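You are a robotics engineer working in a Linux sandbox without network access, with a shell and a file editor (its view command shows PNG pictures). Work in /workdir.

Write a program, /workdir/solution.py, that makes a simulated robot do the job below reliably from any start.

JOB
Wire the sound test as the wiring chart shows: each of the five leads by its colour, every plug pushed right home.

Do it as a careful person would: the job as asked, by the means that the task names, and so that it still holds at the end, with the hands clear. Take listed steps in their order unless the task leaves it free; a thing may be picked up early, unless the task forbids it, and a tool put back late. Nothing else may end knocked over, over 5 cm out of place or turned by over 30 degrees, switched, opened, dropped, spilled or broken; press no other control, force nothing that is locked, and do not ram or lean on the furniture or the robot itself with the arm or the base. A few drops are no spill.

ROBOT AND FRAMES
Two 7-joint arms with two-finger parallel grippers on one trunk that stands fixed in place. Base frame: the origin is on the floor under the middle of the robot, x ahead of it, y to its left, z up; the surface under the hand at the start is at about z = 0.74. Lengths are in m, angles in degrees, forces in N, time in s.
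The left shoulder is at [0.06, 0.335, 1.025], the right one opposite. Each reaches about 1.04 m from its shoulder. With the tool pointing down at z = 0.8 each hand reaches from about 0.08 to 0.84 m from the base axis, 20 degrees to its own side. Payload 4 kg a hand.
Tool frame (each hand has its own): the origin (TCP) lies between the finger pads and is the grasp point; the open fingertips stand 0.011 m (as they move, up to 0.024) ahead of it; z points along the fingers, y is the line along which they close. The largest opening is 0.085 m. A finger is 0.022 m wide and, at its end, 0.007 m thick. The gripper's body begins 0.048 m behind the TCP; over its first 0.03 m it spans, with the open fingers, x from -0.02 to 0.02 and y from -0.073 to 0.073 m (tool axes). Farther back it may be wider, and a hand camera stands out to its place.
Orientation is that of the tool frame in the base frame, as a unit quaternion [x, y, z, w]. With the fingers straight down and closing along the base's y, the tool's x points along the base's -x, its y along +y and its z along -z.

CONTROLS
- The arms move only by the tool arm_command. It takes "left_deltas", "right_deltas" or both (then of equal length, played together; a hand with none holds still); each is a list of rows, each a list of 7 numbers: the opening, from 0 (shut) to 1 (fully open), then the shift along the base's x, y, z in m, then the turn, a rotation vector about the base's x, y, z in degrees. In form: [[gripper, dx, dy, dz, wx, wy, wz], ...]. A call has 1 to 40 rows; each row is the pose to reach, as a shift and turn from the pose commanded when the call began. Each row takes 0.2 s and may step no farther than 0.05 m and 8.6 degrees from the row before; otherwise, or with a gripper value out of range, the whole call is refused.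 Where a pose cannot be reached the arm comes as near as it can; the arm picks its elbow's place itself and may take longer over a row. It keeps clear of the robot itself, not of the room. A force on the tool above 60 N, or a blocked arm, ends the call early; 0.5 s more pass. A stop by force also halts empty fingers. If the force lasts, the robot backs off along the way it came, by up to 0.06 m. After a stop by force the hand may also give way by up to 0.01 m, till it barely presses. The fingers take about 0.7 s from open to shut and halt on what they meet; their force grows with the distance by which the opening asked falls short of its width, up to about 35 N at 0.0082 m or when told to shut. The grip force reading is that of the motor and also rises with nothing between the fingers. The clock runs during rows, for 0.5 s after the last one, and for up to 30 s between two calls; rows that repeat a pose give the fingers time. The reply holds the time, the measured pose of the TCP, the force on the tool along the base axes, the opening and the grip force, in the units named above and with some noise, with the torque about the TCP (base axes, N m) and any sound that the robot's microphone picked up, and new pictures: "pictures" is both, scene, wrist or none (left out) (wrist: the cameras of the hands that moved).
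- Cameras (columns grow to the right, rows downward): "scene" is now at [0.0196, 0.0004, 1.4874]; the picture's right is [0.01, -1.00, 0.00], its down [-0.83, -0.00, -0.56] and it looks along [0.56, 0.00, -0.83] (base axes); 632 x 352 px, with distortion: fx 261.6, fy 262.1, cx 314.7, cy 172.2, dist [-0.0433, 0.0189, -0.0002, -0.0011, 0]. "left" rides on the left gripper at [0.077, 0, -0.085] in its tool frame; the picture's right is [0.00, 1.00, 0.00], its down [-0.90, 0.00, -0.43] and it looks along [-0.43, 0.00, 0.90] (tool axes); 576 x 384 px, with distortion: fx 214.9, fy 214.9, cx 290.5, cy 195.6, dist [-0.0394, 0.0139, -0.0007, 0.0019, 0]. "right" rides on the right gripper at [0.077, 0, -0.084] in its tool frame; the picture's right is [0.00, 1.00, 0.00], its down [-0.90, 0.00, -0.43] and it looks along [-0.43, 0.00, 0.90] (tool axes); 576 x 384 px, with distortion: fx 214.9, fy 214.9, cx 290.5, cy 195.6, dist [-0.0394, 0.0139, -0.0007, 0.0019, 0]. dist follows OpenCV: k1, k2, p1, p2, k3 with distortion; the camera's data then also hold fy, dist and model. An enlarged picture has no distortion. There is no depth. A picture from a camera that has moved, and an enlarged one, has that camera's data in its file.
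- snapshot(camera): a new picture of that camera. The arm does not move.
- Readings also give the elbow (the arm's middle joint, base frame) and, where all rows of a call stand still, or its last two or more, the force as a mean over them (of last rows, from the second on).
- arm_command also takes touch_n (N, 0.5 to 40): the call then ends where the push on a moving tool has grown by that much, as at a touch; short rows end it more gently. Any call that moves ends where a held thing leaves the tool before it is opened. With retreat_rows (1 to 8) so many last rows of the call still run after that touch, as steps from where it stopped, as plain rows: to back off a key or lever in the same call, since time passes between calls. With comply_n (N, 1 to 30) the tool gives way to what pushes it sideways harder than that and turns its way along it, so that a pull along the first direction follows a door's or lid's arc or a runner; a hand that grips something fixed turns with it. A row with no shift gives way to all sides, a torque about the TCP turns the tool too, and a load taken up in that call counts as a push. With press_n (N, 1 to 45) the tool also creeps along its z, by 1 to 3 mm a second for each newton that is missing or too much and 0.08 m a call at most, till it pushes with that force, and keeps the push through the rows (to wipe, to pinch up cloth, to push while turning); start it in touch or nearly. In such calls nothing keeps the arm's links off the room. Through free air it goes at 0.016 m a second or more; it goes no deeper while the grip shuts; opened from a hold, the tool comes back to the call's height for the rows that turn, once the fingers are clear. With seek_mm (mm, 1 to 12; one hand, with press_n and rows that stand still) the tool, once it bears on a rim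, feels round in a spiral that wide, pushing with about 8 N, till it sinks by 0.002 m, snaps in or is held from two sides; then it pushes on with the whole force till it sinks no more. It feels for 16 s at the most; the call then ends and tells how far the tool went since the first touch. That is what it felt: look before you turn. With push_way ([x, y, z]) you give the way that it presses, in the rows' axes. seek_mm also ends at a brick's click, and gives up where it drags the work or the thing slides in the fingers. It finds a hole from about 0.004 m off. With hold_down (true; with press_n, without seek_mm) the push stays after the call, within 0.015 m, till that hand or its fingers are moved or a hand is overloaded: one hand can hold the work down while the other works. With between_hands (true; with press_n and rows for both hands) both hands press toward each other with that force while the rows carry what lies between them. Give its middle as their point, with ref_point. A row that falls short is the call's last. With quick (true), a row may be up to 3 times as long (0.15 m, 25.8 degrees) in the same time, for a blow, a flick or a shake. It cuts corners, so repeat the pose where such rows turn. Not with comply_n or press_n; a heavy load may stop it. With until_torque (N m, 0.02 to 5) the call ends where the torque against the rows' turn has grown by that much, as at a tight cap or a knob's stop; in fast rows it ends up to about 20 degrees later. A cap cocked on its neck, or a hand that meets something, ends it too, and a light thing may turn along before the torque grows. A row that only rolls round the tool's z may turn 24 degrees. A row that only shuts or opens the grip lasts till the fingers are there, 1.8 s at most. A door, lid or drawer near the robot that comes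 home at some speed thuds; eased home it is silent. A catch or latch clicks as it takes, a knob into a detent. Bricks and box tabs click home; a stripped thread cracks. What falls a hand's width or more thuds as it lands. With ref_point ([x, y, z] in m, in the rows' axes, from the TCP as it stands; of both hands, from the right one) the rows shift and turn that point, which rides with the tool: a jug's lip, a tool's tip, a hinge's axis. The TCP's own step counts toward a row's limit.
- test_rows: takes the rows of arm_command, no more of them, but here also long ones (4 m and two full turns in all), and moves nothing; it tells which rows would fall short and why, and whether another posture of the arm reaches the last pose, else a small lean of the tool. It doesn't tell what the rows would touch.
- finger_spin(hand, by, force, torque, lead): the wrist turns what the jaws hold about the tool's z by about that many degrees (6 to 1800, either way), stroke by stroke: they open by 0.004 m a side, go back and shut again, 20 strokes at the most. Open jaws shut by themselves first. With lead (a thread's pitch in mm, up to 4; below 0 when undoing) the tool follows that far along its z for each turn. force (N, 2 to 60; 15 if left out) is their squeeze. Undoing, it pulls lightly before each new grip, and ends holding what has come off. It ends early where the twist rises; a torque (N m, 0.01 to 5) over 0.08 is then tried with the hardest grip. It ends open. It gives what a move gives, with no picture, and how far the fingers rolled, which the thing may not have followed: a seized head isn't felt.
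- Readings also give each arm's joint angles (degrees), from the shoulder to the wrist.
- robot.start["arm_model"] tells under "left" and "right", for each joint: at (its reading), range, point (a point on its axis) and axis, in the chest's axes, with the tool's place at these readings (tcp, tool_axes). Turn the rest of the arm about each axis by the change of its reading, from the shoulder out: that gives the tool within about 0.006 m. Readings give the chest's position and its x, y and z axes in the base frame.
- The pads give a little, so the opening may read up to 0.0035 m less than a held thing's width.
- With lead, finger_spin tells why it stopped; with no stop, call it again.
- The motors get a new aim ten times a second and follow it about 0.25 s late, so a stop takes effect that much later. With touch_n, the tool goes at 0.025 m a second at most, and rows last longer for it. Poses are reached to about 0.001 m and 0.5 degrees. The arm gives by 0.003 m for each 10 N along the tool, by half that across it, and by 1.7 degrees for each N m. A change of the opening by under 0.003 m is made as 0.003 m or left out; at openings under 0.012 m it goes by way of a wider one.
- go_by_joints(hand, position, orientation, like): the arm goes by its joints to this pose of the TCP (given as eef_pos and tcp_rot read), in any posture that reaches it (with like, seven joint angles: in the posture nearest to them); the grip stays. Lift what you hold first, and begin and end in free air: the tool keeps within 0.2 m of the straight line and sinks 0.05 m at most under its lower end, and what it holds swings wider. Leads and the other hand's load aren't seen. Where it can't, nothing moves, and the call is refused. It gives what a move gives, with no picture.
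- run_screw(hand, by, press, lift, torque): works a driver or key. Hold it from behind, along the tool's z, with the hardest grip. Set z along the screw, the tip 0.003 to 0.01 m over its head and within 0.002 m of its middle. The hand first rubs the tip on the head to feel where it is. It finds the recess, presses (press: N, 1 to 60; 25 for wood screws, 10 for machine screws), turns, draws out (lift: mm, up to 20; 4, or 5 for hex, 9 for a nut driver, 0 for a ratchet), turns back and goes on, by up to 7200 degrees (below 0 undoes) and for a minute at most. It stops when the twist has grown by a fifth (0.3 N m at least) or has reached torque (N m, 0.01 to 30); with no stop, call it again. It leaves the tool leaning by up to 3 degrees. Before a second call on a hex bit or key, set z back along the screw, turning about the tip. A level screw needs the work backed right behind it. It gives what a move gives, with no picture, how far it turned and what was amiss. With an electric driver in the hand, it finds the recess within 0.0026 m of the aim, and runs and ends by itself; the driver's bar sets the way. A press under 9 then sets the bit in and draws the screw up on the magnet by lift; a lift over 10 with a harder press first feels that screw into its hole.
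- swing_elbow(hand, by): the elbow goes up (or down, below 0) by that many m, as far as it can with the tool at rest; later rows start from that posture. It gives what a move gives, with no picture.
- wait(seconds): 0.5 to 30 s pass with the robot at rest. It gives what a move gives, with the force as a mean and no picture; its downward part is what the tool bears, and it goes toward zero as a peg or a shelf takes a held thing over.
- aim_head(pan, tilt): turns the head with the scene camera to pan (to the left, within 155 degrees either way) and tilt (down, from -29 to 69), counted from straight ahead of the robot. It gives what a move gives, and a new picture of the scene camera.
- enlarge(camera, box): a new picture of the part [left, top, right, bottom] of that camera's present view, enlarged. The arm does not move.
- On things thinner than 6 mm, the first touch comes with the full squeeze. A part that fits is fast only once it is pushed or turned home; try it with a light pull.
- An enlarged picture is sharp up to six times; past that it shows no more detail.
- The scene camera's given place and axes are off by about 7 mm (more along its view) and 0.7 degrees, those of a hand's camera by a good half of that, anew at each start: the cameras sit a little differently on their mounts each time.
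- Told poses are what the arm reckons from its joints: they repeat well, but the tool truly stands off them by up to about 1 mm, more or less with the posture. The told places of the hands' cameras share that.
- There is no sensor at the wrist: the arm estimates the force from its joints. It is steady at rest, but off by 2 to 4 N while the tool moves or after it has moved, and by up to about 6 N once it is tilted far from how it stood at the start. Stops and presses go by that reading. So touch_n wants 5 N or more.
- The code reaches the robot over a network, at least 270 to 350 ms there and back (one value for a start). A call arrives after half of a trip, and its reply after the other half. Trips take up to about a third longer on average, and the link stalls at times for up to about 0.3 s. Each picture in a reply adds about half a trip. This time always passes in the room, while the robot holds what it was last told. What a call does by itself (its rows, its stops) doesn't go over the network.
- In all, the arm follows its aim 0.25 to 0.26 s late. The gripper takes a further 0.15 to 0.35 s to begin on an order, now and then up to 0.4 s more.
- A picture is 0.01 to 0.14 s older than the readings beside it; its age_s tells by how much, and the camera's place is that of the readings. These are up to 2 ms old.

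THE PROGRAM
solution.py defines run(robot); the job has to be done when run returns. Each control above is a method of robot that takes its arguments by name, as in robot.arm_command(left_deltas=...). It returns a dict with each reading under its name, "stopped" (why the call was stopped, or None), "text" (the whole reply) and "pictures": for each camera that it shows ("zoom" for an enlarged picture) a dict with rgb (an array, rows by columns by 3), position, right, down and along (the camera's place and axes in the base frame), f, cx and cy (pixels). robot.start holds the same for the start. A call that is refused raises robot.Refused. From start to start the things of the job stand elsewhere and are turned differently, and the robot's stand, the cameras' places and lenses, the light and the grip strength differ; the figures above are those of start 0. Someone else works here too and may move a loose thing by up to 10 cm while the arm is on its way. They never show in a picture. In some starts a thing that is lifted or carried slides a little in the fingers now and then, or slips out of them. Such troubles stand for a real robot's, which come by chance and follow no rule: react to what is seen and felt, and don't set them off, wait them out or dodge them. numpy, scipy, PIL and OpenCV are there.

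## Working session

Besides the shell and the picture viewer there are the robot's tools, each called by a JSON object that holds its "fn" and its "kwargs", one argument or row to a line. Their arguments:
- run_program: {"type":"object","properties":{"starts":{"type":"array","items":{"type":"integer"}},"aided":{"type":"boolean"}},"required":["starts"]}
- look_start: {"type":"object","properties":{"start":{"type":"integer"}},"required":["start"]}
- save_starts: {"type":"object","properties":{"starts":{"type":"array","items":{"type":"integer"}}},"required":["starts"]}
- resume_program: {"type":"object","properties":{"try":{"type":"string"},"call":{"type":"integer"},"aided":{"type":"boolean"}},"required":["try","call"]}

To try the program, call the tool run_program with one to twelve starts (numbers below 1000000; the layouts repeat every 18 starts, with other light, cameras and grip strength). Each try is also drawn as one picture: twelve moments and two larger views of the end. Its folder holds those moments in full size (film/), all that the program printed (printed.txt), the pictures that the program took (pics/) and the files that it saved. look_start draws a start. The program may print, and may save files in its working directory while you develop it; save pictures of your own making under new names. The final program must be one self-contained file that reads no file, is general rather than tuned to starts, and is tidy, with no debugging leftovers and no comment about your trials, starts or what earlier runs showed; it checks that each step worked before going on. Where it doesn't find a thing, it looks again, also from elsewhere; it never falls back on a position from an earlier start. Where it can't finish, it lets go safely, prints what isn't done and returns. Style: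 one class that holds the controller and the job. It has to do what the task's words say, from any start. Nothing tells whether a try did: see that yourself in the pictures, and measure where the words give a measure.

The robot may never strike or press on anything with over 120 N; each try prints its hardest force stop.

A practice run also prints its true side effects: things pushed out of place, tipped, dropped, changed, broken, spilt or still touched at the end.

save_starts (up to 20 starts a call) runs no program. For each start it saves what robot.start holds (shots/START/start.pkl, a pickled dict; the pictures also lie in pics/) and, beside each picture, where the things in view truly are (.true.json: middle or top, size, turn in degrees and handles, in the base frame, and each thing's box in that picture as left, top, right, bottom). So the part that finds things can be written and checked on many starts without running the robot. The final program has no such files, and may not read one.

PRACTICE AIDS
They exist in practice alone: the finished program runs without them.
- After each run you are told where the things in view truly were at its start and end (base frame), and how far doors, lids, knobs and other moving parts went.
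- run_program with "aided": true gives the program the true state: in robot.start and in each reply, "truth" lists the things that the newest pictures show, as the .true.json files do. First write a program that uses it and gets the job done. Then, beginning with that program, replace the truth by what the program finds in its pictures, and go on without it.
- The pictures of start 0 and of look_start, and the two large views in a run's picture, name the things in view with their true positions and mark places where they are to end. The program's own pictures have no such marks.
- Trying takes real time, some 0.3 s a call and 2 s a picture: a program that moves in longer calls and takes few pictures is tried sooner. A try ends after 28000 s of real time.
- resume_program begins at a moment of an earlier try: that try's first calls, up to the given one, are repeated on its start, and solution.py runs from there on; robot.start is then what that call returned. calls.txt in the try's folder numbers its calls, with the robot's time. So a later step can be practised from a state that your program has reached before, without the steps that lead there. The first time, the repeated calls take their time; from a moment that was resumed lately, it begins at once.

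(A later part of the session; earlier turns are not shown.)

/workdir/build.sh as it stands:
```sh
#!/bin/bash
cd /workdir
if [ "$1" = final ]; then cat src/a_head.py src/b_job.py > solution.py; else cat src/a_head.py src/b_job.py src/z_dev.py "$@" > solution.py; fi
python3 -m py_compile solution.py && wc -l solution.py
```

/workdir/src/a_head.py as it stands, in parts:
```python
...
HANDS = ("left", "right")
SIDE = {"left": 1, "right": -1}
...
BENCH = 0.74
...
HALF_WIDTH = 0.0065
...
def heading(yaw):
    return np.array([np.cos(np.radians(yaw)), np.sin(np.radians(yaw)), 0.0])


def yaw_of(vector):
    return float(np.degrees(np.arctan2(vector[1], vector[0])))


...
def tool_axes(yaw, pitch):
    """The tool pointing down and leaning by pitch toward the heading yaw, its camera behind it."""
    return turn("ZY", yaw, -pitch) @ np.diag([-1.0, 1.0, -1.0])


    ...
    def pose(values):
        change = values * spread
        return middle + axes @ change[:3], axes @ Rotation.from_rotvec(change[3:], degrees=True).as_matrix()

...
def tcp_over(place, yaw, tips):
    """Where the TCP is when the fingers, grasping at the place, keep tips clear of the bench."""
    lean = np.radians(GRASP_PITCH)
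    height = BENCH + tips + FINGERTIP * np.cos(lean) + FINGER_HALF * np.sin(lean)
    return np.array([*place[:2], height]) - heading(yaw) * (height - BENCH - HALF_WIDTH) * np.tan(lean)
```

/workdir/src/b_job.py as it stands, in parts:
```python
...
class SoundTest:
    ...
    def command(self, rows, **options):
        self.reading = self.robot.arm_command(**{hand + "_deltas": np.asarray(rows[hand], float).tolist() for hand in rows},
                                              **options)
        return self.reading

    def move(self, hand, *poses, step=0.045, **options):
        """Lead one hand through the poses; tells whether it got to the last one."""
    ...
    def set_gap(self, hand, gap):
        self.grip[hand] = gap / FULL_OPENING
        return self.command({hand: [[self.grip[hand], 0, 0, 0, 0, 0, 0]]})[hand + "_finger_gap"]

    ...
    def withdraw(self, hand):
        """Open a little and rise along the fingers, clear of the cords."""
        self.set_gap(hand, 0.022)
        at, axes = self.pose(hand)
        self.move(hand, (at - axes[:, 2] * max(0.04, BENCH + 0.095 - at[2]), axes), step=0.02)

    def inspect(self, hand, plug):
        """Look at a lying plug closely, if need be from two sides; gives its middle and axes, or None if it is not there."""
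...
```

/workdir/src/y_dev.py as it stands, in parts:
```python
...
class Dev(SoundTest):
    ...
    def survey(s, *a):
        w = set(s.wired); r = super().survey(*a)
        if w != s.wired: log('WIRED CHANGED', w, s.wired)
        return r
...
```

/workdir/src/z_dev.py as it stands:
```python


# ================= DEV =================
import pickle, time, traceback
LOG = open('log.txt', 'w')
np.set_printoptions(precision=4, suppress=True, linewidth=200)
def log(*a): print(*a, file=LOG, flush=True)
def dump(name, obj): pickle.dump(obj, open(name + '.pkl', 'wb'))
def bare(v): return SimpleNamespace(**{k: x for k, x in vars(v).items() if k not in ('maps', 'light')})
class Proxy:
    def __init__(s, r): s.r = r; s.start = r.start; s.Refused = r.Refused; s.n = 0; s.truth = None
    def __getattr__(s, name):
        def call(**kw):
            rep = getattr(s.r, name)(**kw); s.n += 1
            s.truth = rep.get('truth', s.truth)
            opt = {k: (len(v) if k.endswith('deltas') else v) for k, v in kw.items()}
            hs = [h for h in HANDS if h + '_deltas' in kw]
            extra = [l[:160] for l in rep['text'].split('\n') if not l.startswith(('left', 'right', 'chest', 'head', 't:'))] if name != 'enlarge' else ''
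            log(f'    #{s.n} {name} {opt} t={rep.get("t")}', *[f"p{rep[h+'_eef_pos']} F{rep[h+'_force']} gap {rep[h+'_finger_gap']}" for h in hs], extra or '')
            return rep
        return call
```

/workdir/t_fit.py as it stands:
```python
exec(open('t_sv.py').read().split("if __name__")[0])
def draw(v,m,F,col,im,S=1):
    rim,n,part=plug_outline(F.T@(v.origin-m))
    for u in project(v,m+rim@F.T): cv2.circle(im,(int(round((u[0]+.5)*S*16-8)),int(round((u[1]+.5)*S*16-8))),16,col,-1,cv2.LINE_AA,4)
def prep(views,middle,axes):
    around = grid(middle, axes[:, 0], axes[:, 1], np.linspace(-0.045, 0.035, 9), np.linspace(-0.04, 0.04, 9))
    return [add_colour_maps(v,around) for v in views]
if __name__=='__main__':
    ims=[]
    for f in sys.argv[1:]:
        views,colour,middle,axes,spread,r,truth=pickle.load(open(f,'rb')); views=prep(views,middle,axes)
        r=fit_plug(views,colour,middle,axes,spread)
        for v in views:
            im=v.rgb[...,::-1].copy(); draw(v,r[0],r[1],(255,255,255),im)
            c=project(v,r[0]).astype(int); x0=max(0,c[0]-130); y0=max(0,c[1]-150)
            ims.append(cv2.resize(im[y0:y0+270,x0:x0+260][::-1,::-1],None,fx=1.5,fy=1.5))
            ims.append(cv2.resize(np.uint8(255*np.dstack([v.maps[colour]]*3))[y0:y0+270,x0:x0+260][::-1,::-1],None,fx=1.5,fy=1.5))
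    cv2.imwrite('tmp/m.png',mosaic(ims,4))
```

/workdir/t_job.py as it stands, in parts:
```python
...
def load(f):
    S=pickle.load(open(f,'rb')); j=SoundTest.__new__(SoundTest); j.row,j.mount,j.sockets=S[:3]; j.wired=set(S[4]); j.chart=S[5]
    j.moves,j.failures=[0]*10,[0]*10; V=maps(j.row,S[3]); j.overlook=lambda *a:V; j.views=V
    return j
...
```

View /workdir/tmp/m.png

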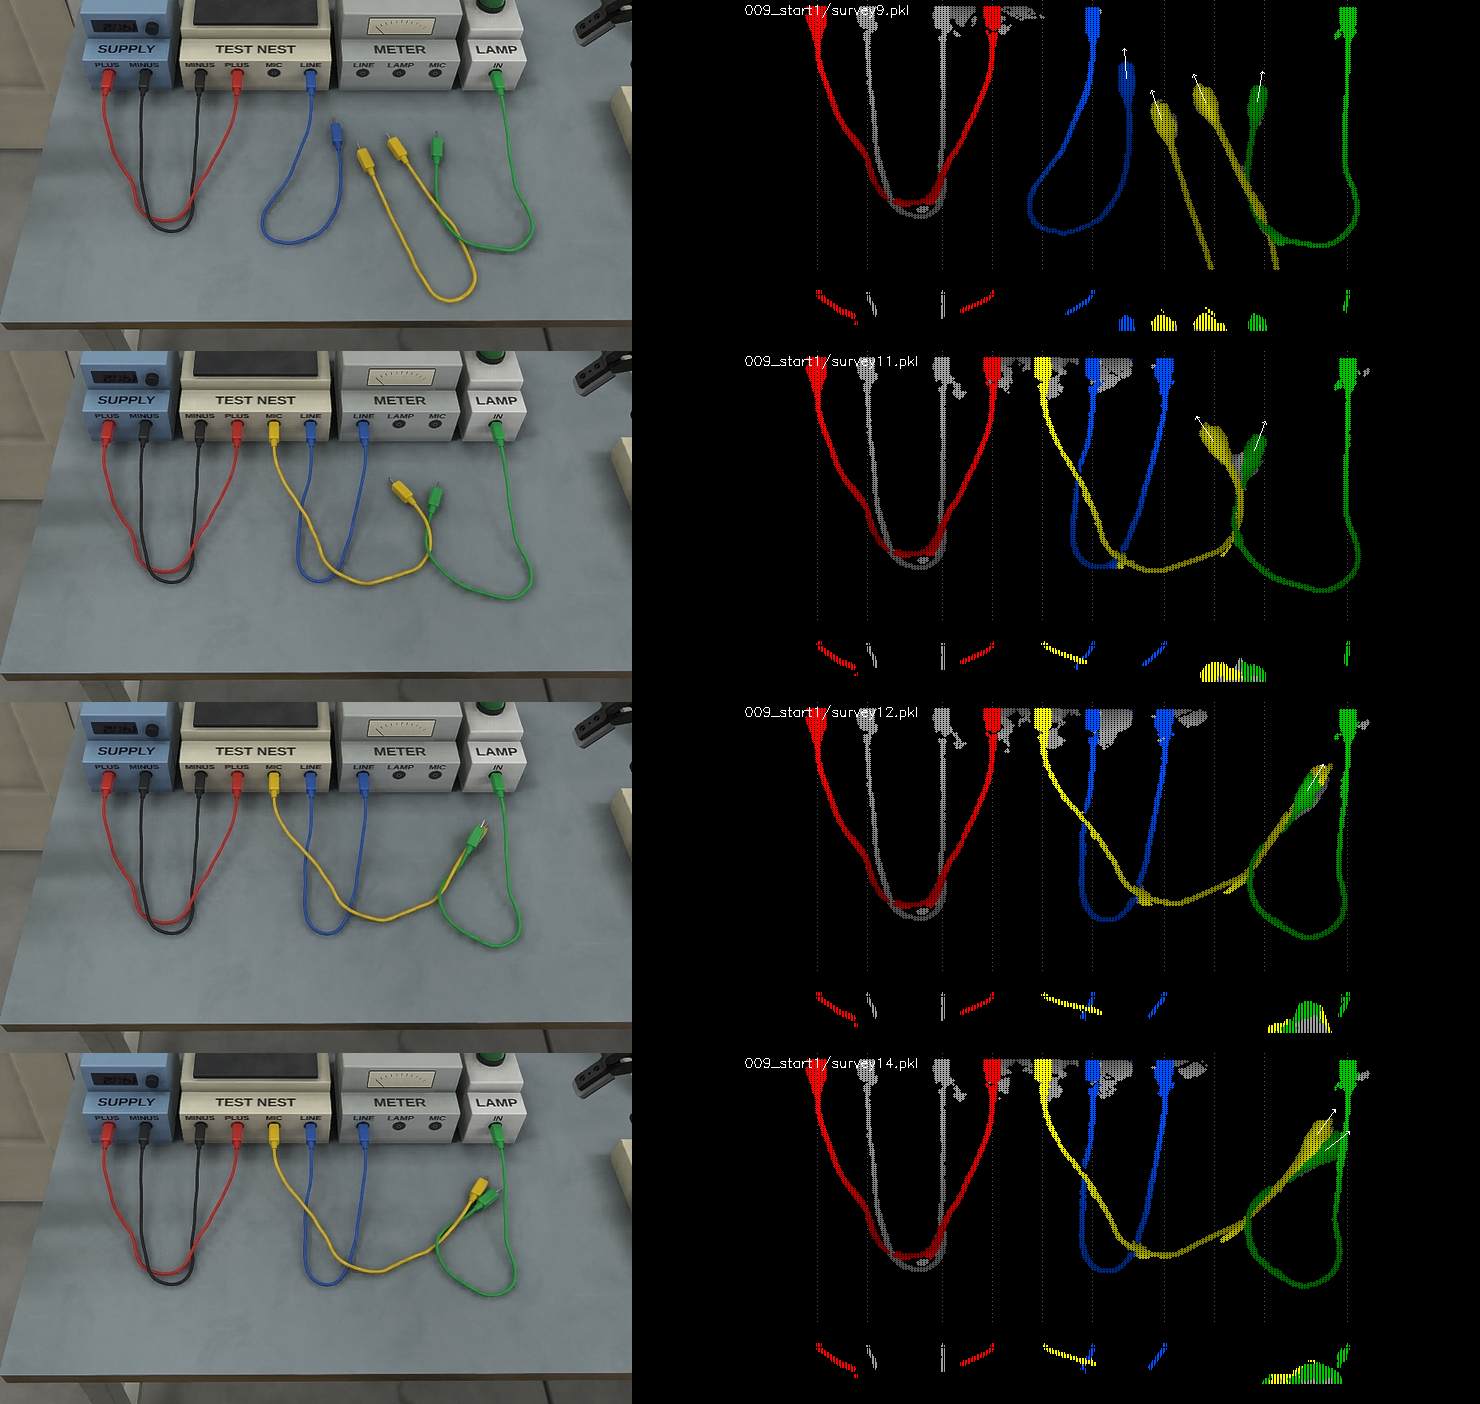

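```bash
cd /workdir && sed -n 214,228p runs/009_start1/calls.txt | cut -c1-200; grep -n "#21[6-9]\|#22[0-5]\|STEP 14" runs/009_start1/log.txt | cut -c1-170; python3 - <<'E'
import pickle,glob
s=pickle.load(open(glob.glob('shots/*/start.pkl')[0],'rb'))
for h in ('left','right'): print(h,[ (j['at'],j['range']) for j in s['arm_model'][h]['joints']] if isinstance(s['arm_model'][h],dict) and 'joints' in s['arm_model'][h] else s['arm_model'][h])
E
grep -A3 "FIT" runs/009_start1/log.txt | grep FIT | tail -8
```

```text
214 413.4 s arm_command
215 414.8 s arm_command
216 416.4 s arm_command
217 417.9 s arm_command
218 419.4 s arm_command
219 420.8 s arm_command
220 422.7 s arm_command
221 425.9 s arm_command
222 426.3 s enlarge
223 426.9 s enlarge
224 427.6 s enlarge
225 431.6 s arm_command
226 432.0 s enlarge
227 433.8 s arm_command
228 435.9 s arm_command
285:    #216 arm_command {'right_deltas': 5, 'touch_n': 8} t=416.4 p[0.5362, -0.2769, 0.7789] F[-1.5, -0.4, 1.4] gap 0.018 ["stopped in row 3 (right hand): the force on t
286:    #217 arm_command {'right_deltas': 3} t=417.9 p[0.5363, -0.277, 0.7801] F[-0.7, -0.3, -0.4] gap 0.018 
287:    #218 arm_command {'right_deltas': 1} t=419.4 p[0.5363, -0.277, 0.78] F[-0.6, -0.3, -0.4] gap 0.0 
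288:    #219 arm_command {'right_deltas': 1} t=420.8 p[0.5362, -0.277, 0.78] F[-0.6, -0.3, -0.4] gap 0.0219 
289:    #220 arm_command {'right_deltas': 5} t=422.7 p[0.5283, -0.2715, 0.8341] F[-1.3, -1.2, -1.1] gap 0.0219 
291:    #221 arm_command {'right_deltas': 11} t=425.9 p[0.472, -0.3423, 0.9999] F[-0.3, -0.1, -0.4] gap 0.0852 
292:    #222 enlarge {'camera': 'scene', 'box': [193, 176, 463, 258]} t=None 
293:    #223 enlarge {'camera': 'left', 'box': [129, 65, 399, 244]} t=None 
294:    #224 enlarge {'camera': 'right', 'box': [88, 59, 441, 263]} t=None 
296:STEP 14 yellow 8 seat None
297:    #225 arm_command {'right_deltas': 10} t=431.6 p[0.5267, -0.271, 0.8422] F[-0.7, -0.1, -0.3] gap 0.0261 
left {'at': [10.16, 20.38, -28.18, 77.33, 9.45, 84.69, 142.3], 'range': [[-175.0, 175.0], [-126.0, 126.0], [-175.0, 175.0], [2.0, 145.0], [-175.0, 175.0], [-117.0, 117.0], [-175.0, 175.0]], 'point': [[0.06, 0.33, -0.1284], [0.061, 0.3353, 0.0], [0.1342, 0.3286, 0.1972], [0.2026, 0.3107, 0.3955], [0.3629, 0.1787, 0.377], [0.4462, 0.114, 0.367], [0.4459, 0.1139, 0.1996]], 'axis': [[0.0, 0.0, -1.0], [0.1763, 0.9843, 0.0], [0.3428, -0.0614, 0.9374], [0.5911, 0.7896, -0.1645], [0.7875, -0.6091, -0.0938], [0.6117, 0.7911, -0.0009], [-0.0017, 0.0001, -1.0]], 'slides': [False, False, False, False, False, False, False], 'tcp': [0.4456, 0.1139, 0.0575], 'tool_axes': [[-1.0, 0.0002, 0.0017], [0.0002, 1.0, 0.0001], [-0.0017, 0.0001, -1.0]]}
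right {'at': [-26.13, 32.35, -67.57, 80.0, 29.71, 86.75, 140.47], 'range': [[-175.0, 175.0], [-126.0, 126.0], [-175.0, 175.0], [2.0, 145.0], [-175.0, 175.0], [-117.0, 117.0], [-175.0, 175.0]], 'point': [[0.06, -0.33, -0.1284], [0.0576, -0.3348, 0.0], [0.1559, -0.3901, 0.1777], [0.2536, -0.4353, 0.3586], [0.4105, -0.2983, 0.3504], [0.4919, -0.2307, 0.3447], [0.4921, -0.2303, 0.1772]], 'axis': [[0.0, 0.0, 1.0], [0.4404, 0.8978, 0.0], [-0.4804, 0.2356, -0.8448], [-0.5331, 0.6864, 0.4946], [-0.7693, -0.6366, 0.0543], [-0.6376, 0.7704, -0.0002], [-0.002, -0.0013, 1.0]], 'slides': [False, False, False, False, False, False, False], 'tcp': [0.4924, -0.2301, 0.0352], 'tool_axes': [[-1.0, -0.0014, -0.002], [-0.0014, 1.0, 0.0013], [0.002, 0.0013, -1.0]]}
FIT yellow mid [ 0.5393 -0.2793  0.748 ] moved [-7.4  1.3  1.5] rot [-0.   2.9 -1.3] match 0.44 true-est [ 0.1  1.6 -1. ] yaw -38.0 tilt 90
FIT yellow mid [ 0.5397 -0.2802  0.7487] moved [-0.9 -0.1  2.2] rot [-0.1  3.9  0.8] match 0.96 true-est [ 0.6  1.4 -1.7] yaw -35.0 tilt 88
FIT yellow mid [ 0.5399 -0.2808  0.7488] moved [0.3 0.2 2.3] rot [-0.3  4.5  0.7] match 0.93 true-est [ 0.4  0.9 -1.8] yaw -35.0 tilt 87
FIT yellow mid [ 0.5407 -0.2811  0.7489] moved [-0.3  0.6  2.4] rot [0.3 4.9 0. ] match 0.97 true-est [-0.3  1.2 -1.9] yaw -36.0 tilt 87
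FIT yellow mid [ 0.5403 -0.2814  0.749 ] moved [ 1.  -0.1  2.5] rot [ 0.   4.8 -0.4] match 0.97 true-est [ 0.1  1.6 -2. ] yaw -37.0 tilt 87
FIT yellow mid [ 0.5385 -0.2844  0.7488] moved [-0.2  0.3  2.3] rot [-0.6  4.7  0.8] match 0.97 true-est [ 0.9  1.7 -1.8] yaw -39.0 tilt 87
FIT yellow mid [ 0.5397 -0.2827  0.7489] moved [-0.7 -0.4  2.4] rot [-0.3  2.7 -2.2] match 1.0 true-est [ 0.7  0.9 -1.9] yaw -38.0 tilt 87
FIT yellow mid [ 0.5373 -0.2903  0.7474] moved [-0.6 -1.2  0.9] rot [-3.7  1.1 -3.1] match 1.0 true-est [ 0.2  1.7 -0.4] yaw -43.0 tilt 87
```

```bash
cd /workdir && cat > mkstate.py <<'E'
# mkstate.py surveyN.pkl -> src/state.py (literal state for resume_program)
import pickle,sys,numpy as np
S=pickle.load(open(sys.argv[1],'rb'))
f=lambda d:'{'+','.join(f'{k!r}:np.array({np.round(v,6).tolist()})' for k,v in d.items())+'}'
open('src/state.py','w').write(f'''
def resumed(cls, robot):
    px = Proxy(robot); start = dict(px.wait(seconds=0.5)); start['pictures'] = {{c: px.snapshot(camera=c)['pictures'][c] for c in ('scene', 'left', 'right')}}
    px.start = start; j = cls(px)
    j.row, j.mount, j.sockets, j.wired, j.chart = {tuple(map(float,S[0]))}, {f(S[1])}, {f(S[2])}, {set(map(int,S[4])) or "set()"}, {S[5]}
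    j.prepare = lambda: None
    return j
''')
E
python3 mkstate.py runs/009_start1/survey14.pkl
cat > src/y_exp2.py <<'E'
def run(robot):
    global JOB
    j = JOB = resumed(Dev, robot); r = j.robot
    try:
        for hand in HANDS:
            for x in (0.42, 0.58):
                for y in (-0.08, 0.1, 0.25, 0.4):
                    res = []
                    for yaw in (-90, -70, -50, 50, 70, 90):
                        ax = tool_axes(yaw, 10)
                        rows = j.rows(hand, [(np.array([x, y * SIDE[hand], 0.86]), ax), (np.array([x, y * SIDE[hand], 0.768]), ax)], 0.045)
                        t = robot.test_rows(**{hand + '_deltas': rows.tolist()})['text']
                        log('REACH', hand, x, y, yaw, t[:260].replace('\n', ' | '))
        for rnd in range(2):
            plugs = j.survey(); log([(p.colour, p.middle, p.yaw) for p in plugs])
            p = [q for q in plugs if q.colour == ('yellow', 'green')[rnd]][0]
            seen = j.inspect('right', p)
            if seen: p.middle, p.yaw = seen[0], yaw_of(seen[1][:, 0])
            way = heading(p.yaw + 90) if rnd == 0 else -heading(0)
            yaw = p.yaw if rnd == 0 else -30
            place = p.middle + 0.003 * way * (rnd == 0); top = p.middle[2] + HALF_WIDTH - BENCH
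            ax = tool_axes(yaw, 10); at = tcp_over(place, yaw, top)
            j.set_gap('right', 0)
            j.move('right', (at - 0.05 * ax[:, 2], ax), (at - 0.004 * ax[:, 2], ax), step=0.02)
            j.move('right', (at + 0.005 * ax[:, 2], ax), step=0.002, touch_n=5)
            log('touch at', j.pose('right')[0] - at)
            j.command({'right': [[0, *(way * 0.005 * k), 0, 0, 0] for k in range(1, 7)]}, press_n=6, pictures='wrist')
            j.withdraw('right')
        plugs = j.survey(); log([(p.colour, p.middle, p.yaw) for p in plugs])
    except Exception: log(traceback.format_exc()); print(traceback.format_exc()[-300:])
E
./build.sh src/y_dev.py src/state.py src/y_exp2.py
```

```text
1028 solution.py
```

{"fn": "resume_program", "kwargs": {
  "try": "009_start1",
  "call": 221,
  "aided": true
}}

```text
start 1: the program ran to its end; ended at 511 s after 127 calls; force stops 0; side effects: none; picture: runs/010_start1/film.png
truly, at the start (base frame, m): red lead middle [0.43, 0.072, 0.743]; red plug middle [0.554, 0.096, 0.747], turned -91.0 degrees; red plug middle [0.553, 0.042, 0.747], turned -91.0 degrees; black lead middle [0.409, 0.232, 0.743]; black plug middle [0.534, 0.253, 0.747], turned -93.0 degrees; black plug middle [0.531, 0.199, 0.747], turned -93.0 degrees; yellow lead middle [0.398, -0.184, 0.744]; yellow plug middle [0.505, -0.123, 0.747], turned -71.0 degrees; yellow plug middle [0.522, -0.164, 0.747], turned -73.0 degrees; blue lead middle [0.393, -0.007, 0.743]; blue plug middle [0.518, -0.019, 0.747], turned -108.0 degrees; blue plug middle [0.502, -0.07, 0.747], turned -108.0 degrees; green lead middle [0.397, -0.235, 0.743]; green plug middle [0.522, -0.22, 0.747], turned -96.0 degrees; green plug middle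 [0.516, -0.274, 0.747], turned -96.0 degrees; pressure peg middle [0.484, -0.5, 0.769], turned -90.0 degrees
truly, at the end (base frame, m): red lead middle [0.494, 0.132, 0.761]; red plug middle [0.61, 0.22, 0.78], turned -90.0 degrees; red plug middle [0.61, 0.045, 0.78], turned -90.0 degrees; black lead middle [0.489, 0.129, 0.76]; black plug middle [0.61, 0.17, 0.78], turned -90.0 degrees; black plug middle [0.61, 0.095, 0.78], turned -90.0 degrees; yellow lead middle [0.479, -0.118, 0.754]; yellow plug middle [0.609, -0.005, 0.78], turned -90.0 degrees; yellow plug middle [0.544, -0.279, 0.747], turned -127.0 degrees; blue lead middle [0.489, -0.08, 0.759]; blue plug middle [0.609, -0.055, 0.78], turned -90.0 degrees; blue plug middle [0.609, -0.127, 0.78], turned -90.0 degrees; green lead middle [0.467, -0.268, 0.752]; green plug middle [0.528, -0.289, 0.747], turned -145.0 degrees; green plug middle [0.609, -0.31, 0.78], turned -90.0 degrees; pressure peg middle [0.484, -0.5, 0.769], turned -90.0 degrees
```

```bash
cd /workdir && grep REACH runs/010_start1/log.txt | awk '{k=$2" "$3" "$4; s=$5; $1=$2=$3=$4=$5=""; print k, s, substr($0,1,170)}' | sort -k5 | awk '{print}' | cut -c1-200 | head -30; grep -v "REACH\|test_rows" runs/010_start1/log.txt | cut -c1-330
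```

```text
left 0.42 -0.08 -50      every row is in reach
left 0.42 -0.08 -70      every row is in reach
left 0.42 -0.08 -90      every row is in reach
left 0.42 -0.08 50      every row is in reach
left 0.42 -0.08 70      every row is in reach
left 0.42 -0.08 90      every row is in reach
left 0.42 0.1 -50      every row is in reach
left 0.42 0.1 -70      every row is in reach
left 0.42 0.1 -90      every row is in reach
left 0.42 0.1 50      every row is in reach
left 0.42 0.1 70      every row is in reach
left 0.42 0.1 90      every row is in reach
left 0.42 0.25 -50      every row is in reach
left 0.42 0.25 -70      every row is in reach
left 0.42 0.25 50      every row is in reach
left 0.42 0.25 70      every row is in reach
left 0.42 0.25 90      every row is in reach
left 0.42 0.4 -50      every row is in reach
left 0.42 0.4 50      every row is in reach
left 0.42 0.4 70      every row is in reach
left 0.42 0.4 90      every row is in reach
left 0.58 -0.08 -50      every row is in reach
left 0.58 -0.08 50      every row is in reach
left 0.58 -0.08 70      every row is in reach
left 0.58 -0.08 90      every row is in reach
left 0.58 0.1 -50      every row is in reach
left 0.58 0.1 50      every row is in reach
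left 0.58 0.1 70      every row is in reach
left 0.58 0.1 90      every row is in reach
left 0.58 0.25 -50      every row is in reach
    #1 wait {'seconds': 0.5} t=427.3 
    #2 snapshot {'camera': 'scene'} t=None ['taken']
    #3 snapshot {'camera': 'left'} t=None ['taken']
    #4 snapshot {'camera': 'right'} t=None ['taken']
    #5 enlarge {'camera': 'scene', 'box': [193, 176, 463, 258]} t=None 
    #6 enlarge {'camera': 'left', 'box': [129, 65, 399, 244]} t=None 
    #7 enlarge {'camera': 'right', 'box': [88, 60, 441, 263]} t=None 
[('yellow', array([ 0.5405, -0.2807,  0.7465]), -36.0), ('green', array([ 0.5245, -0.2887,  0.7465]), -52.0)]
    #8 arm_command {'right_deltas': 10} t=472.4 p[0.5268, -0.2709, 0.8425] F[-1.6, -1.2, -1.0] gap 0.0261 
    #9 enlarge {'camera': 'right', 'box': [241, 138, 346, 219]} t=None 
FIT yellow mid [ 0.5396 -0.28    0.7488] moved [-1.2  0.   2.3] rot [-0.3  4.2  0.8] match 0.96 true-est [ 0.8  1.2 -1.8] yaw -35.0 tilt 88
    #10 arm_command {'right_deltas': 1} t=474.4 p[0.5268, -0.2709, 0.8425] F[-1.5, -1.2, -1.0] gap 0.0 
    #11 arm_command {'right_deltas': 6} t=476.5 p[0.5355, -0.2731, 0.7843] F[-0.2, -0.4, 0.3] gap 0.0 
    #12 arm_command {'right_deltas': 7, 'touch_n': 5} t=478.7 p[0.5371, -0.2748, 0.7788] F[-0.2, -0.6, 0.8] gap 0.0 ["stopped in row 6 (right hand): the force on the tool changed by as much as was asked; the commanded pose now lies on the row's line, as far along as the tool go"]
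touch at [ 0.0007 -0.0007 -0.002 ]
    #13 arm_command {'right_deltas': 6, 'press_n': 6, 'pictures': 'wrist'} t=480.8 p[0.5556, -0.2512, 0.7717] F[-0.7, -0.5, -0.4] gap 0.0 
    #14 arm_command {'right_deltas': 1} t=482.5 p[0.5554, -0.2515, 0.7718] F[-0.7, -0.5, -0.4] gap 0.0219 
    #15 arm_command {'right_deltas': 6} t=484.6 p[0.5461, -0.245, 0.8337] F[-0.7, -0.6, -1.1] gap 0.0219 
    #16 arm_command {'right_deltas': 11} t=487.7 p[0.4718, -0.3421, 1.0001] F[-0.8, 1.3, -1.1] gap 0.0852 
    #17 enlarge {'camera': 'scene', 'box': [193, 176, 463, 258]} t=None 
    #18 enlarge {'camera': 'left', 'box': [129, 65, 399, 244]} t=None 
    #19 enlarge {'camera': 'right', 'box': [91, 61, 442, 263]} t=None 
[('yellow', array([ 0.5405, -0.2797,  0.7465]), -36.0), ('green', array([ 0.5255, -0.2887,  0.7465]), -52.0)]
    #20 arm_command {'right_deltas': 12} t=493.5 p[0.5152, -0.2757, 0.8424] F[-0.5, -1.0, 0.3] gap 0.0261 
    #21 enlarge {'camera': 'right', 'box': [241, 138, 346, 219]} t=None 
FIT green mid [ 0.5249 -0.2882  0.7485] moved [-0.8 -0.2  2. ] rot [ 1.   2.2 -0.9] match 0.97 true-est [ 0.9  0.8 -1.5] yaw -53.0 tilt 90
    #22 arm_command {'right_deltas': 1} t=495.7 p[0.5151, -0.2757, 0.8425] F[-0.5, -1.1, 0.2] gap 0.0 
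    #23 arm_command {'right_deltas': 8} t=498.2 p[0.5194, -0.2851, 0.7845] F[0.0, -0.6, 0.1] gap 0.0 
    #24 arm_command {'right_deltas': 7, 'touch_n': 5} t=500.1 p[0.5197, -0.2847, 0.7788] F[-0.1, -0.6, 1.0] gap 0.0 ["stopped in row 5 (right hand): the force on the tool changed by as much as was asked; the commanded pose now lies on the row's line, as far along as the tool go"]
touch at [ 0.      0.0005 -0.0017]
    #25 arm_command {'right_deltas': 6, 'press_n': 6, 'pictures': 'wrist'} t=502.2 p[0.4905, -0.286, 0.7712] F[0.1, -0.9, 0.5] gap 0.0 
    #26 arm_command {'right_deltas': 1} t=504.1 p[0.491, -0.2857, 0.7711] F[-0.1, -0.7, 0.4] gap 0.0219 
    #27 arm_command {'right_deltas': 6} t=506.2 p[0.4813, -0.28, 0.834] F[0.7, 0.4, -0.3] gap 0.0219 
    #28 arm_command {'right_deltas': 11} t=509.4 p[0.4715, -0.3432, 1.0] F[-1.2, 0.0, -0.9] gap 0.0849 
    #29 enlarge {'camera': 'scene', 'box': [193, 176, 463, 258]} t=None 
    #30 enlarge {'camera': 'left', 'box': [129, 65, 399, 244]} t=None 
    #31 enlarge {'camera': 'right', 'box': [92, 60, 441, 263]} t=None 
[('yellow', array([ 0.5425, -0.2787,  0.7465]), -36.0), ('green', array([ 0.5265, -0.2887,  0.7465]), -56.0)]
```

```bash
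cd /workdir && grep REACH runs/010_start1/log.txt | grep -v "every row" | cut -c7-200
cat > src/y_exp2.py <<'E'
def run(robot):
    global JOB
    j = JOB = resumed(Dev, robot); r = j.robot
    try:
        for rnd in range(2):
            plugs = j.survey(); log([(p.colour, p.middle, p.yaw) for p in plugs])
            p = [q for q in plugs if q.colour == ('yellow', 'green')[rnd]][0]
            seen = j.inspect('right', p)
            if seen: p.middle, p.yaw = seen[0], yaw_of(seen[1][:, 0])
            way = heading(p.yaw + 90) if rnd == 0 else -heading(0)
            yaw = p.yaw if rnd == 0 else -30
            place = p.middle + 0.001 * way * (rnd == 0) + 0.006 * heading(yaw); top = p.middle[2] + HALF_WIDTH - BENCH
            ax = tool_axes(yaw, 10); at = tcp_over(place, yaw, top)
            j.set_gap('right', 0)
            j.move('right', (at - 0.05 * ax[:, 2], ax), (at - 0.002 * ax[:, 2], ax), step=0.02)
            j.move('right', (at + 0.005 * ax[:, 2], ax), step=0.002, touch_n=5)
            log('touch at', j.pose('right')[0] - at)
            j.command({'right': [[0, *(way * 0.003 * max(k, 0)), 0, 0, 0] for k in range(-5, 11)]}, press_n=7, pictures='wrist')
            j.withdraw('right')
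        plugs = j.survey(); log([(p.colour, p.middle, p.yaw) for p in plugs])
    except Exception: log(traceback.format_exc()); print(traceback.format_exc()[-300:])
E
./build.sh src/y_dev.py src/state.py src/y_exp2.py
```

```text
left 0.42 0.25 -90 left hand would fall short: row 13, 14, 15, 16, 17, 18 (row 13: joint 6, 7 at its end (1 is at the shoulder); short by 0.014 m and 8.0 degrees; another posture of the arm reac
left 0.42 0.4 -90 left hand would fall short: row 9, 10, 11, 12, 13, 14, 15, 16, 17, 18 (row 9: joint 6, 7 at its end (1 is at the shoulder); short by 0.008 m and 5.0 degrees; another posture of
left 0.42 0.4 -70 left hand would fall short: row 9, 10, 11, 12, 13, 14, 15 (row 9: joint 6, 7 at its end (1 is at the shoulder); short by 0.007 m and 3.0 degrees; another posture of the arm rea
left 0.58 -0.08 -90 left hand would fall short: row 11, 12, 13, 14, 15, 16, 17, 18 (row 11: joint 7 at its end (1 is at the shoulder); short by 0.036 m and 8.0 degrees; another posture of the ar
left 0.58 -0.08 -70 left hand would fall short: row 10, 11, 12, 13, 14 (row 10: joint 7 at its end (1 is at the shoulder); short by 0.01 m and 2.0 degrees; another posture of the arm reaches the
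left 0.58 0.1 -90 left hand would fall short: row 10, 11, 12, 13, 14, 15, 16, 17, 18 (row 10: joint 6, 7 at its end (1 is at the shoulder); short by 0.016 m and 5.0 degrees; another posture of t
left 0.58 0.1 -70 left hand would fall short: row 10, 11, 12, 13, 14, 15 (row 10: joint 7 at its end (1 is at the shoulder); short by 0.014 m and 4.0 degrees; another posture of the arm reaches 
left 0.58 0.25 -90 left hand would fall short: row 9, 10, 11, 12, 13, 14, 15, 16, 17, 18 (row 9: joint 6, 7 at its end (1 is at the shoulder); short by 0.014 m and 7.0 degrees; another posture o
left 0.58 0.25 -70 left hand would fall short: row 9, 10, 11, 12, 13, 14, 15 (row 9: joint 6, 7 at its end (1 is at the shoulder); short by 0.018 m and 7.0 degrees; another posture of the arm re
left 0.58 0.4 -90 left hand would fall short: row 7, 8, 9, 10, 11, 12, 13, 14, 15, 16, 17, 18 (row 7: joint 6, 7 at its end (1 is at the shoulder); short by 0.006 m and 3.0 degrees; another post
left 0.58 0.4 -70 left hand would fall short: row 7, 8, 9, 10, 11, 12, 13, 14, 15 (row 7: joint 6, 7 at its end (1 is at the shoulder); short by 0.013 m and 5.0 degrees; another posture of the a
left 0.58 0.4 -50 left hand would fall short: row 7, 8, 9, 10, 11, 12, 13 (row 7: joint 6, 7 at its end (1 is at the shoulder); short by 0.005 m and 1.0 degrees; another posture of the arm reach
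right 0.42 0.25 90 right hand would fall short: row 12, 13, 14, 15, 16, 17, 18 (row 12: joint 6, 7 at its end (1 is at the shoulder); short by 0.004 m and 2.0 degrees; another posture of the arm
right 0.42 0.4 70 right hand would fall short: row 9, 10, 11, 12, 13, 14, 15 (row 9: joint 6, 7 at its end (1 is at the shoulder); short by 0.007 m and 3.0 degrees; another posture of the arm re
right 0.42 0.4 90 right hand would fall short: row 9, 10, 11, 12, 13, 14, 15, 16, 17, 18 (row 9: joint 6, 7 at its end (1 is at the shoulder); short by 0.011 m and 6.0 degrees; another posture o
right 0.58 -0.08 70 right hand would fall short: row 11, 12, 13, 14 (row 11: joint 7 at its end (1 is at the shoulder); short by 0.011 m and 2.0 degrees; another posture of the arm reaches the l
right 0.58 -0.08 90 right hand would fall short: row 10, 11, 12, 13, 14, 15, 16, 17, 18 (row 10: joint 7 at its end (1 is at the shoulder); short by 0.004 m and 1.0 degrees; another posture of t
right 0.58 0.1 70 right hand would fall short: row 10, 11, 12, 13, 14, 15 (row 10: joint 7 at its end (1 is at the shoulder); short by 0.011 m and 3.0 degrees; another posture of the arm reaches
right 0.58 0.1 90 right hand would fall short: row 10, 11, 12, 13, 14, 15, 16, 17, 18 (row 10: joint 6, 7 at its end (1 is at the shoulder); short by 0.019 m and 6.0 degrees; another posture of 
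right 0.58 0.25 70 right hand would fall short: row 9, 10, 11, 12, 13, 14, 15 (row 9: joint 6, 7 at its end (1 is at the shoulder); short by 0.02 m and 8.0 degrees; another posture of the arm re
right 0.58 0.25 90 right hand would fall short: row 9, 10, 11, 12, 13, 14, 15, 16, 17, 18 (row 9: joint 6, 7 at its end (1 is at the shoulder); short by 0.017 m and 8.0 degrees; another posture 
right 0.58 0.4 50 right hand would fall short: row 7, 8, 9, 10, 11, 12, 13 (row 7: joint 6, 7 at its end (1 is at the shoulder); short by 0.006 m and 2.0 degrees; another posture of the arm reac
right 0.58 0.4 70 right hand would fall short: row 7, 8, 9, 10, 11, 12, 13, 14, 15 (row 7: joint 6, 7 at its end (1 is at the shoulder); short by 0.015 m and 6.0 degrees; another posture of the 
right 0.58 0.4 90 right hand would fall short: row 7, 8, 9, 10, 11, 12, 13, 14, 15, 16, 17, 18 (row 7: joint 6, 7 at its end (1 is at the shoulder); short by 0.009 m and 5.0 degrees; another pos
1019 solution.py
```

{"fn": "resume_program", "kwargs": {
  "try": "009_start1",
  "call": 221,
  "aided": true
}}

```text
start 1: the program ran to its end; ended at 477 s after 31 calls; force stops 0; side effects: none; picture: runs/011_start1/film.png
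truly, at the start (base frame, m): red lead middle [0.43, 0.072, 0.743]; red plug middle [0.554, 0.096, 0.747], turned -91.0 degrees; red plug middle [0.553, 0.042, 0.747], turned -91.0 degrees; black lead middle [0.409, 0.232, 0.743]; black plug middle [0.534, 0.253, 0.747], turned -93.0 degrees; black plug middle [0.531, 0.199, 0.747], turned -93.0 degrees; yellow lead middle [0.398, -0.184, 0.744]; yellow plug middle [0.505, -0.123, 0.747], turned -71.0 degrees; yellow plug middle [0.522, -0.164, 0.747], turned -73.0 degrees; blue lead middle [0.393, -0.007, 0.743]; blue plug middle [0.518, -0.019, 0.747], turned -108.0 degrees; blue plug middle [0.502, -0.07, 0.747], turned -108.0 degrees; green lead middle [0.397, -0.235, 0.743]; green plug middle [0.522, -0.22, 0.747], turned -96.0 degrees; green plug middle [0.516, -0.274, 0.747], turned -96.0 degrees; pressure peg middle [0.484, -0.5, 0.769], turned -90.0 degrees
truly, at the end (base frame, m): red lead middle [0.494, 0.132, 0.761]; red plug middle [0.61, 0.22, 0.78], turned -90.0 degrees; red plug middle [0.61, 0.045, 0.78], turned -90.0 degrees; black lead middle [0.489, 0.129, 0.76]; black plug middle [0.61, 0.17, 0.78], turned -90.0 degrees; black plug middle [0.61, 0.095, 0.78], turned -90.0 degrees; yellow lead middle [0.479, -0.118, 0.754]; yellow plug middle [0.609, -0.005, 0.78], turned -90.0 degrees; yellow plug middle [0.545, -0.278, 0.747], turned -128.0 degrees; blue lead middle [0.489, -0.08, 0.759]; blue plug middle [0.609, -0.055, 0.78], turned -90.0 degrees; blue plug middle [0.609, -0.127, 0.78], turned -90.0 degrees; green lead middle [0.468, -0.267, 0.752]; green plug middle [0.53, -0.288, 0.747], turned -143.0 degrees; green plug middle [0.609, -0.31, 0.78], turned -90.0 degrees; pressure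 peg middle [0.484, -0.5, 0.769], turned -90.0 degrees
```

```bash
cd /workdir && grep -v "enlarge\|snapshot" runs/011_start1/log.txt | cut -c1-190; ls runs/011_start1/pics
```

```text
    #1 wait {'seconds': 0.5} t=427.3 
[('yellow', array([ 0.5405, -0.2807,  0.7465]), -36.0), ('green', array([ 0.5245, -0.2887,  0.7465]), -52.0)]
    #8 arm_command {'right_deltas': 10} t=434.6 p[0.5268, -0.2706, 0.8432] F[-0.6, -0.8, -1.5] gap 0.0261 
FIT yellow mid [ 0.5398 -0.2801  0.7488] moved [-1.   0.1  2.3] rot [-0.3  3.9  0.8] match 0.94 true-est [ 0.5  1.2 -1.8] yaw -35.0 tilt 88
    #10 arm_command {'right_deltas': 1} t=436.7 p[0.527, -0.2707, 0.8419] F[-0.4, -0.3, -1.7] gap 0.0 
    #11 arm_command {'right_deltas': 6} t=438.8 p[0.5397, -0.2787, 0.7831] F[0.5, -0.8, 0.3] gap 0.0 
    #12 arm_command {'right_deltas': 6, 'touch_n': 5} t=440.8 p[0.5411, -0.2799, 0.7785] F[-0.6, -0.9, 4.5] gap 0.0 
touch at [ 0.0007 -0.0007 -0.0023]
    #13 arm_command {'right_deltas': 16, 'press_n': 7, 'pictures': 'wrist'} t=444.9 p[0.5601, -0.2563, 0.7656] F[0.4, -0.3, -0.2] gap 0.0 
    #14 arm_command {'right_deltas': 1} t=446.6 p[0.5601, -0.2564, 0.7661] F[0.5, -0.1, -0.1] gap 0.0219 
    #15 arm_command {'right_deltas': 6} t=448.6 p[0.5498, -0.2494, 0.8339] F[-0.6, -0.5, -1.1] gap 0.0219 
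    #16 arm_command {'right_deltas': 11} t=451.8 p[0.4717, -0.3429, 1.0001] F[-0.3, -0.6, -0.5] gap 0.0852 
[('yellow', array([ 0.5395, -0.2807,  0.7465]), -36.0), ('green', array([ 0.5245, -0.2907,  0.7465]), -52.0)]
    #20 arm_command {'right_deltas': 12} t=457.8 p[0.5144, -0.2771, 0.8424] F[0.4, -0.7, 0.3] gap 0.0261 
FIT green mid [ 0.5238 -0.29    0.7485] moved [-1.  -0.1  2. ] rot [ 1.   2.2 -0.5] match 0.97 true-est [ 0.9  0.6 -1.5] yaw -52.0 tilt 90
    #22 arm_command {'right_deltas': 1} t=459.9 p[0.5143, -0.2772, 0.8423] F[0.3, -0.7, 0.3] gap 0.0 
    #23 arm_command {'right_deltas': 8} t=462.5 p[0.5241, -0.2901, 0.7822] F[1.1, -0.6, -0.7] gap 0.0 
    #24 arm_command {'right_deltas': 6, 'touch_n': 5} t=464.4 p[0.5238, -0.2905, 0.7787] F[0.4, -0.5, 0.4] gap 0.0 ["stopped in row 5 (right hand): the force on the tool changed by as much a
touch at [-0.     -0.0005 -0.0019]
    #25 arm_command {'right_deltas': 16, 'press_n': 7, 'pictures': 'wrist'} t=468.4 p[0.4953, -0.2905, 0.7697] F[0.4, 0.0, -0.6] gap 0.0 
    #26 arm_command {'right_deltas': 1} t=470.3 p[0.4952, -0.2914, 0.7702] F[0.4, 0.0, -0.7] gap 0.0219 
    #27 arm_command {'right_deltas': 6} t=472.3 p[0.4852, -0.2853, 0.8337] F[-1.6, -1.1, -1.6] gap 0.0219 
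    #28 arm_command {'right_deltas': 11} t=475.4 p[0.4717, -0.3432, 1.0002] F[-1.7, 0.9, -1.3] gap 0.0852 
[('yellow', array([ 0.5435, -0.2777,  0.7465]), -36.0), ('green', array([ 0.5295, -0.2887,  0.7465]), -52.0)]
265_scene.json
265_scene.png
266_left.json
266_left.png
267_right.json
267_right.png
268_zoom.json
268_zoom.png
269_zoom.json
269_zoom.png
270_zoom.json
270_zoom.png
272_zoom.json
272_zoom.png
276_right.json
276_right.png
281_zoom.json
281_zoom.png
282_zoom.json
282_zoom.png
283_zoom.json
283_zoom.png
285_zoom.json
285_zoom.png
289_right.json
289_right.png
293_zoom.json
293_zoom.png
295_zoom.json
295_zoom.png
296_zoom.json
296_zoom.png
```

```bash
cd /workdir
cat t_hfit.py; ls runs/009_start3/hold1[45]*; python3 t_hfit.py runs/009_start3/hold1[45]*.pkl runs/009_start2/hold1[01]*.pkl runs/009_start1/hold12*.pkl runs/009_start4/hold10*.pkl
```

```text
exec(open('t_fit.py').read().split("if __name__=='__main__':\n    ims=[]\n    for f")[0])
ims=[]
for f in sys.argv[1:]:
    v,hold,at,axes,truth,socket=pickle.load(open(f,'rb'))
    m=at+axes@hold.middle; a=axes@hold.ahead; F=np.c_[a,axes[:,1],np.cross(a,axes[:,1])]
    add_colour_maps(v,grid(m,a,axes[:,1],np.linspace(-.04,-.025,4),np.linspace(-.025,.025,11)))
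    t0=time.time()
    m2,F2,match=fit_held_plug(v,hold.colour,m,F)
    t=min([t for t in truth if t['name']==hold.colour+' plug'],key=lambda t:np.linalg.norm(t['centre']-m)); tl=np.radians(t['tilt']-90)
    d=np.array([np.cos(tl),0,np.sin(tl)]); P=PIN[hold.colour]; tm=t['centre']-d*(P-.01)/2
    print(f[5:],hold.colour,'match %.2f'%match,'moved',(m2-m)*1000,'tilt %.1f'%np.degrees(np.arcsin(F2[2,0])),t['tilt']-90,'true-est',(tm-m2)*1000,'tip',(tm+d*(.015+P)-m2-F2[:,0]*(.015+P))*1000,'was',(tm+d*(.015+P)-m-a*(.015+P))*1000)
    im=v.rgb[...,::-1].copy(); draw(v,m2,F2,(255,255,255),im); cv2.drawMarker(im,tuple(project(v,m2+F2[:,0]*(.015+P)).round().astype(int)),(0,255,255),0,8)
    c=project(v,m).astype(int); x0=max(0,c[0]-100)
    im=im[:,x0:x0+200][::-1,::-1].copy(); cv2.putText(im,f[5:],(4,14),0,.4,(0,255,255)); ims.append(im)
cv2.imwrite('tmp/m.png',mosaic(ims,min(8,len(ims))))
runs/009_start3/hold14_3.pkl
runs/009_start3/hold14_4.pkl
runs/009_start3/hold15_2.pkl
runs/009_start3/hold15_3.pkl
009_start3/hold14_3.pkl black match 0.68 moved [-4.6  1.7  3. ] tilt 9.3 -1 true-est [ 3.9 -1.  -1.4] tip [ 4.3 -1.4 -6.9] was [-0.7  0.9  1.2]
009_start3/hold14_4.pkl black match 0.72 moved [-4.2 -0.1  0.8] tilt -4.9 -10 true-est [ 7.4 -1.5 -2.9] tip [ 7.  -1.6 -5.6] was [ 2.7 -1.5 -7.7]
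009_start3/hold15_2.pkl black match 0.73 moved [1.2 0.6 1.1] tilt -3.8 -10 true-est [ 1.7  0.2 -2.8] tip [ 1.3  0.4 -6.1] was [ 2.4  0.9 -7. ]
009_start3/hold15_3.pkl black match 0.90 moved [ 1.9  0.  -3.6] tilt -8.6 -8 true-est [ 0.1 -0.2  1.1] tip [ 0.1 -0.2  1.4] was [ 1.7 -0.  -7.2]
009_start2/hold10_2.pkl black match 0.77 moved [-1.5 -0.2  1.9] tilt -0.7 1 true-est [-1.3 -0.4 -1.6] tip [-1.3 -0.8 -0.7] was [-2.8 -0.7  0.7]
009_start2/hold11_2.pkl black match 0.80 moved [-1.3 -0.4  2. ] tilt -0.5 1 true-est [-0.9 -0.2 -1.6] tip [-0.9 -0.2 -0.8] was [-2.2 -0.6  0.8]
009_start1/hold12_2.pkl green match 0.95 moved [-2.3 -1.   3.4] tilt 6.8 9 true-est [-1.5  1.1  1.2] tip [-1.7  1.   2.3] was [-4.2  0.1  9.2]
009_start4/hold10_2.pkl black match 0.71 moved [-0.3  0.3  1.6] tilt -0.4 2 true-est [ 0.2 -0.8 -1. ] tip [ 0.1 -0.9  0.3] was [-0.2 -0.6  1.9]
```

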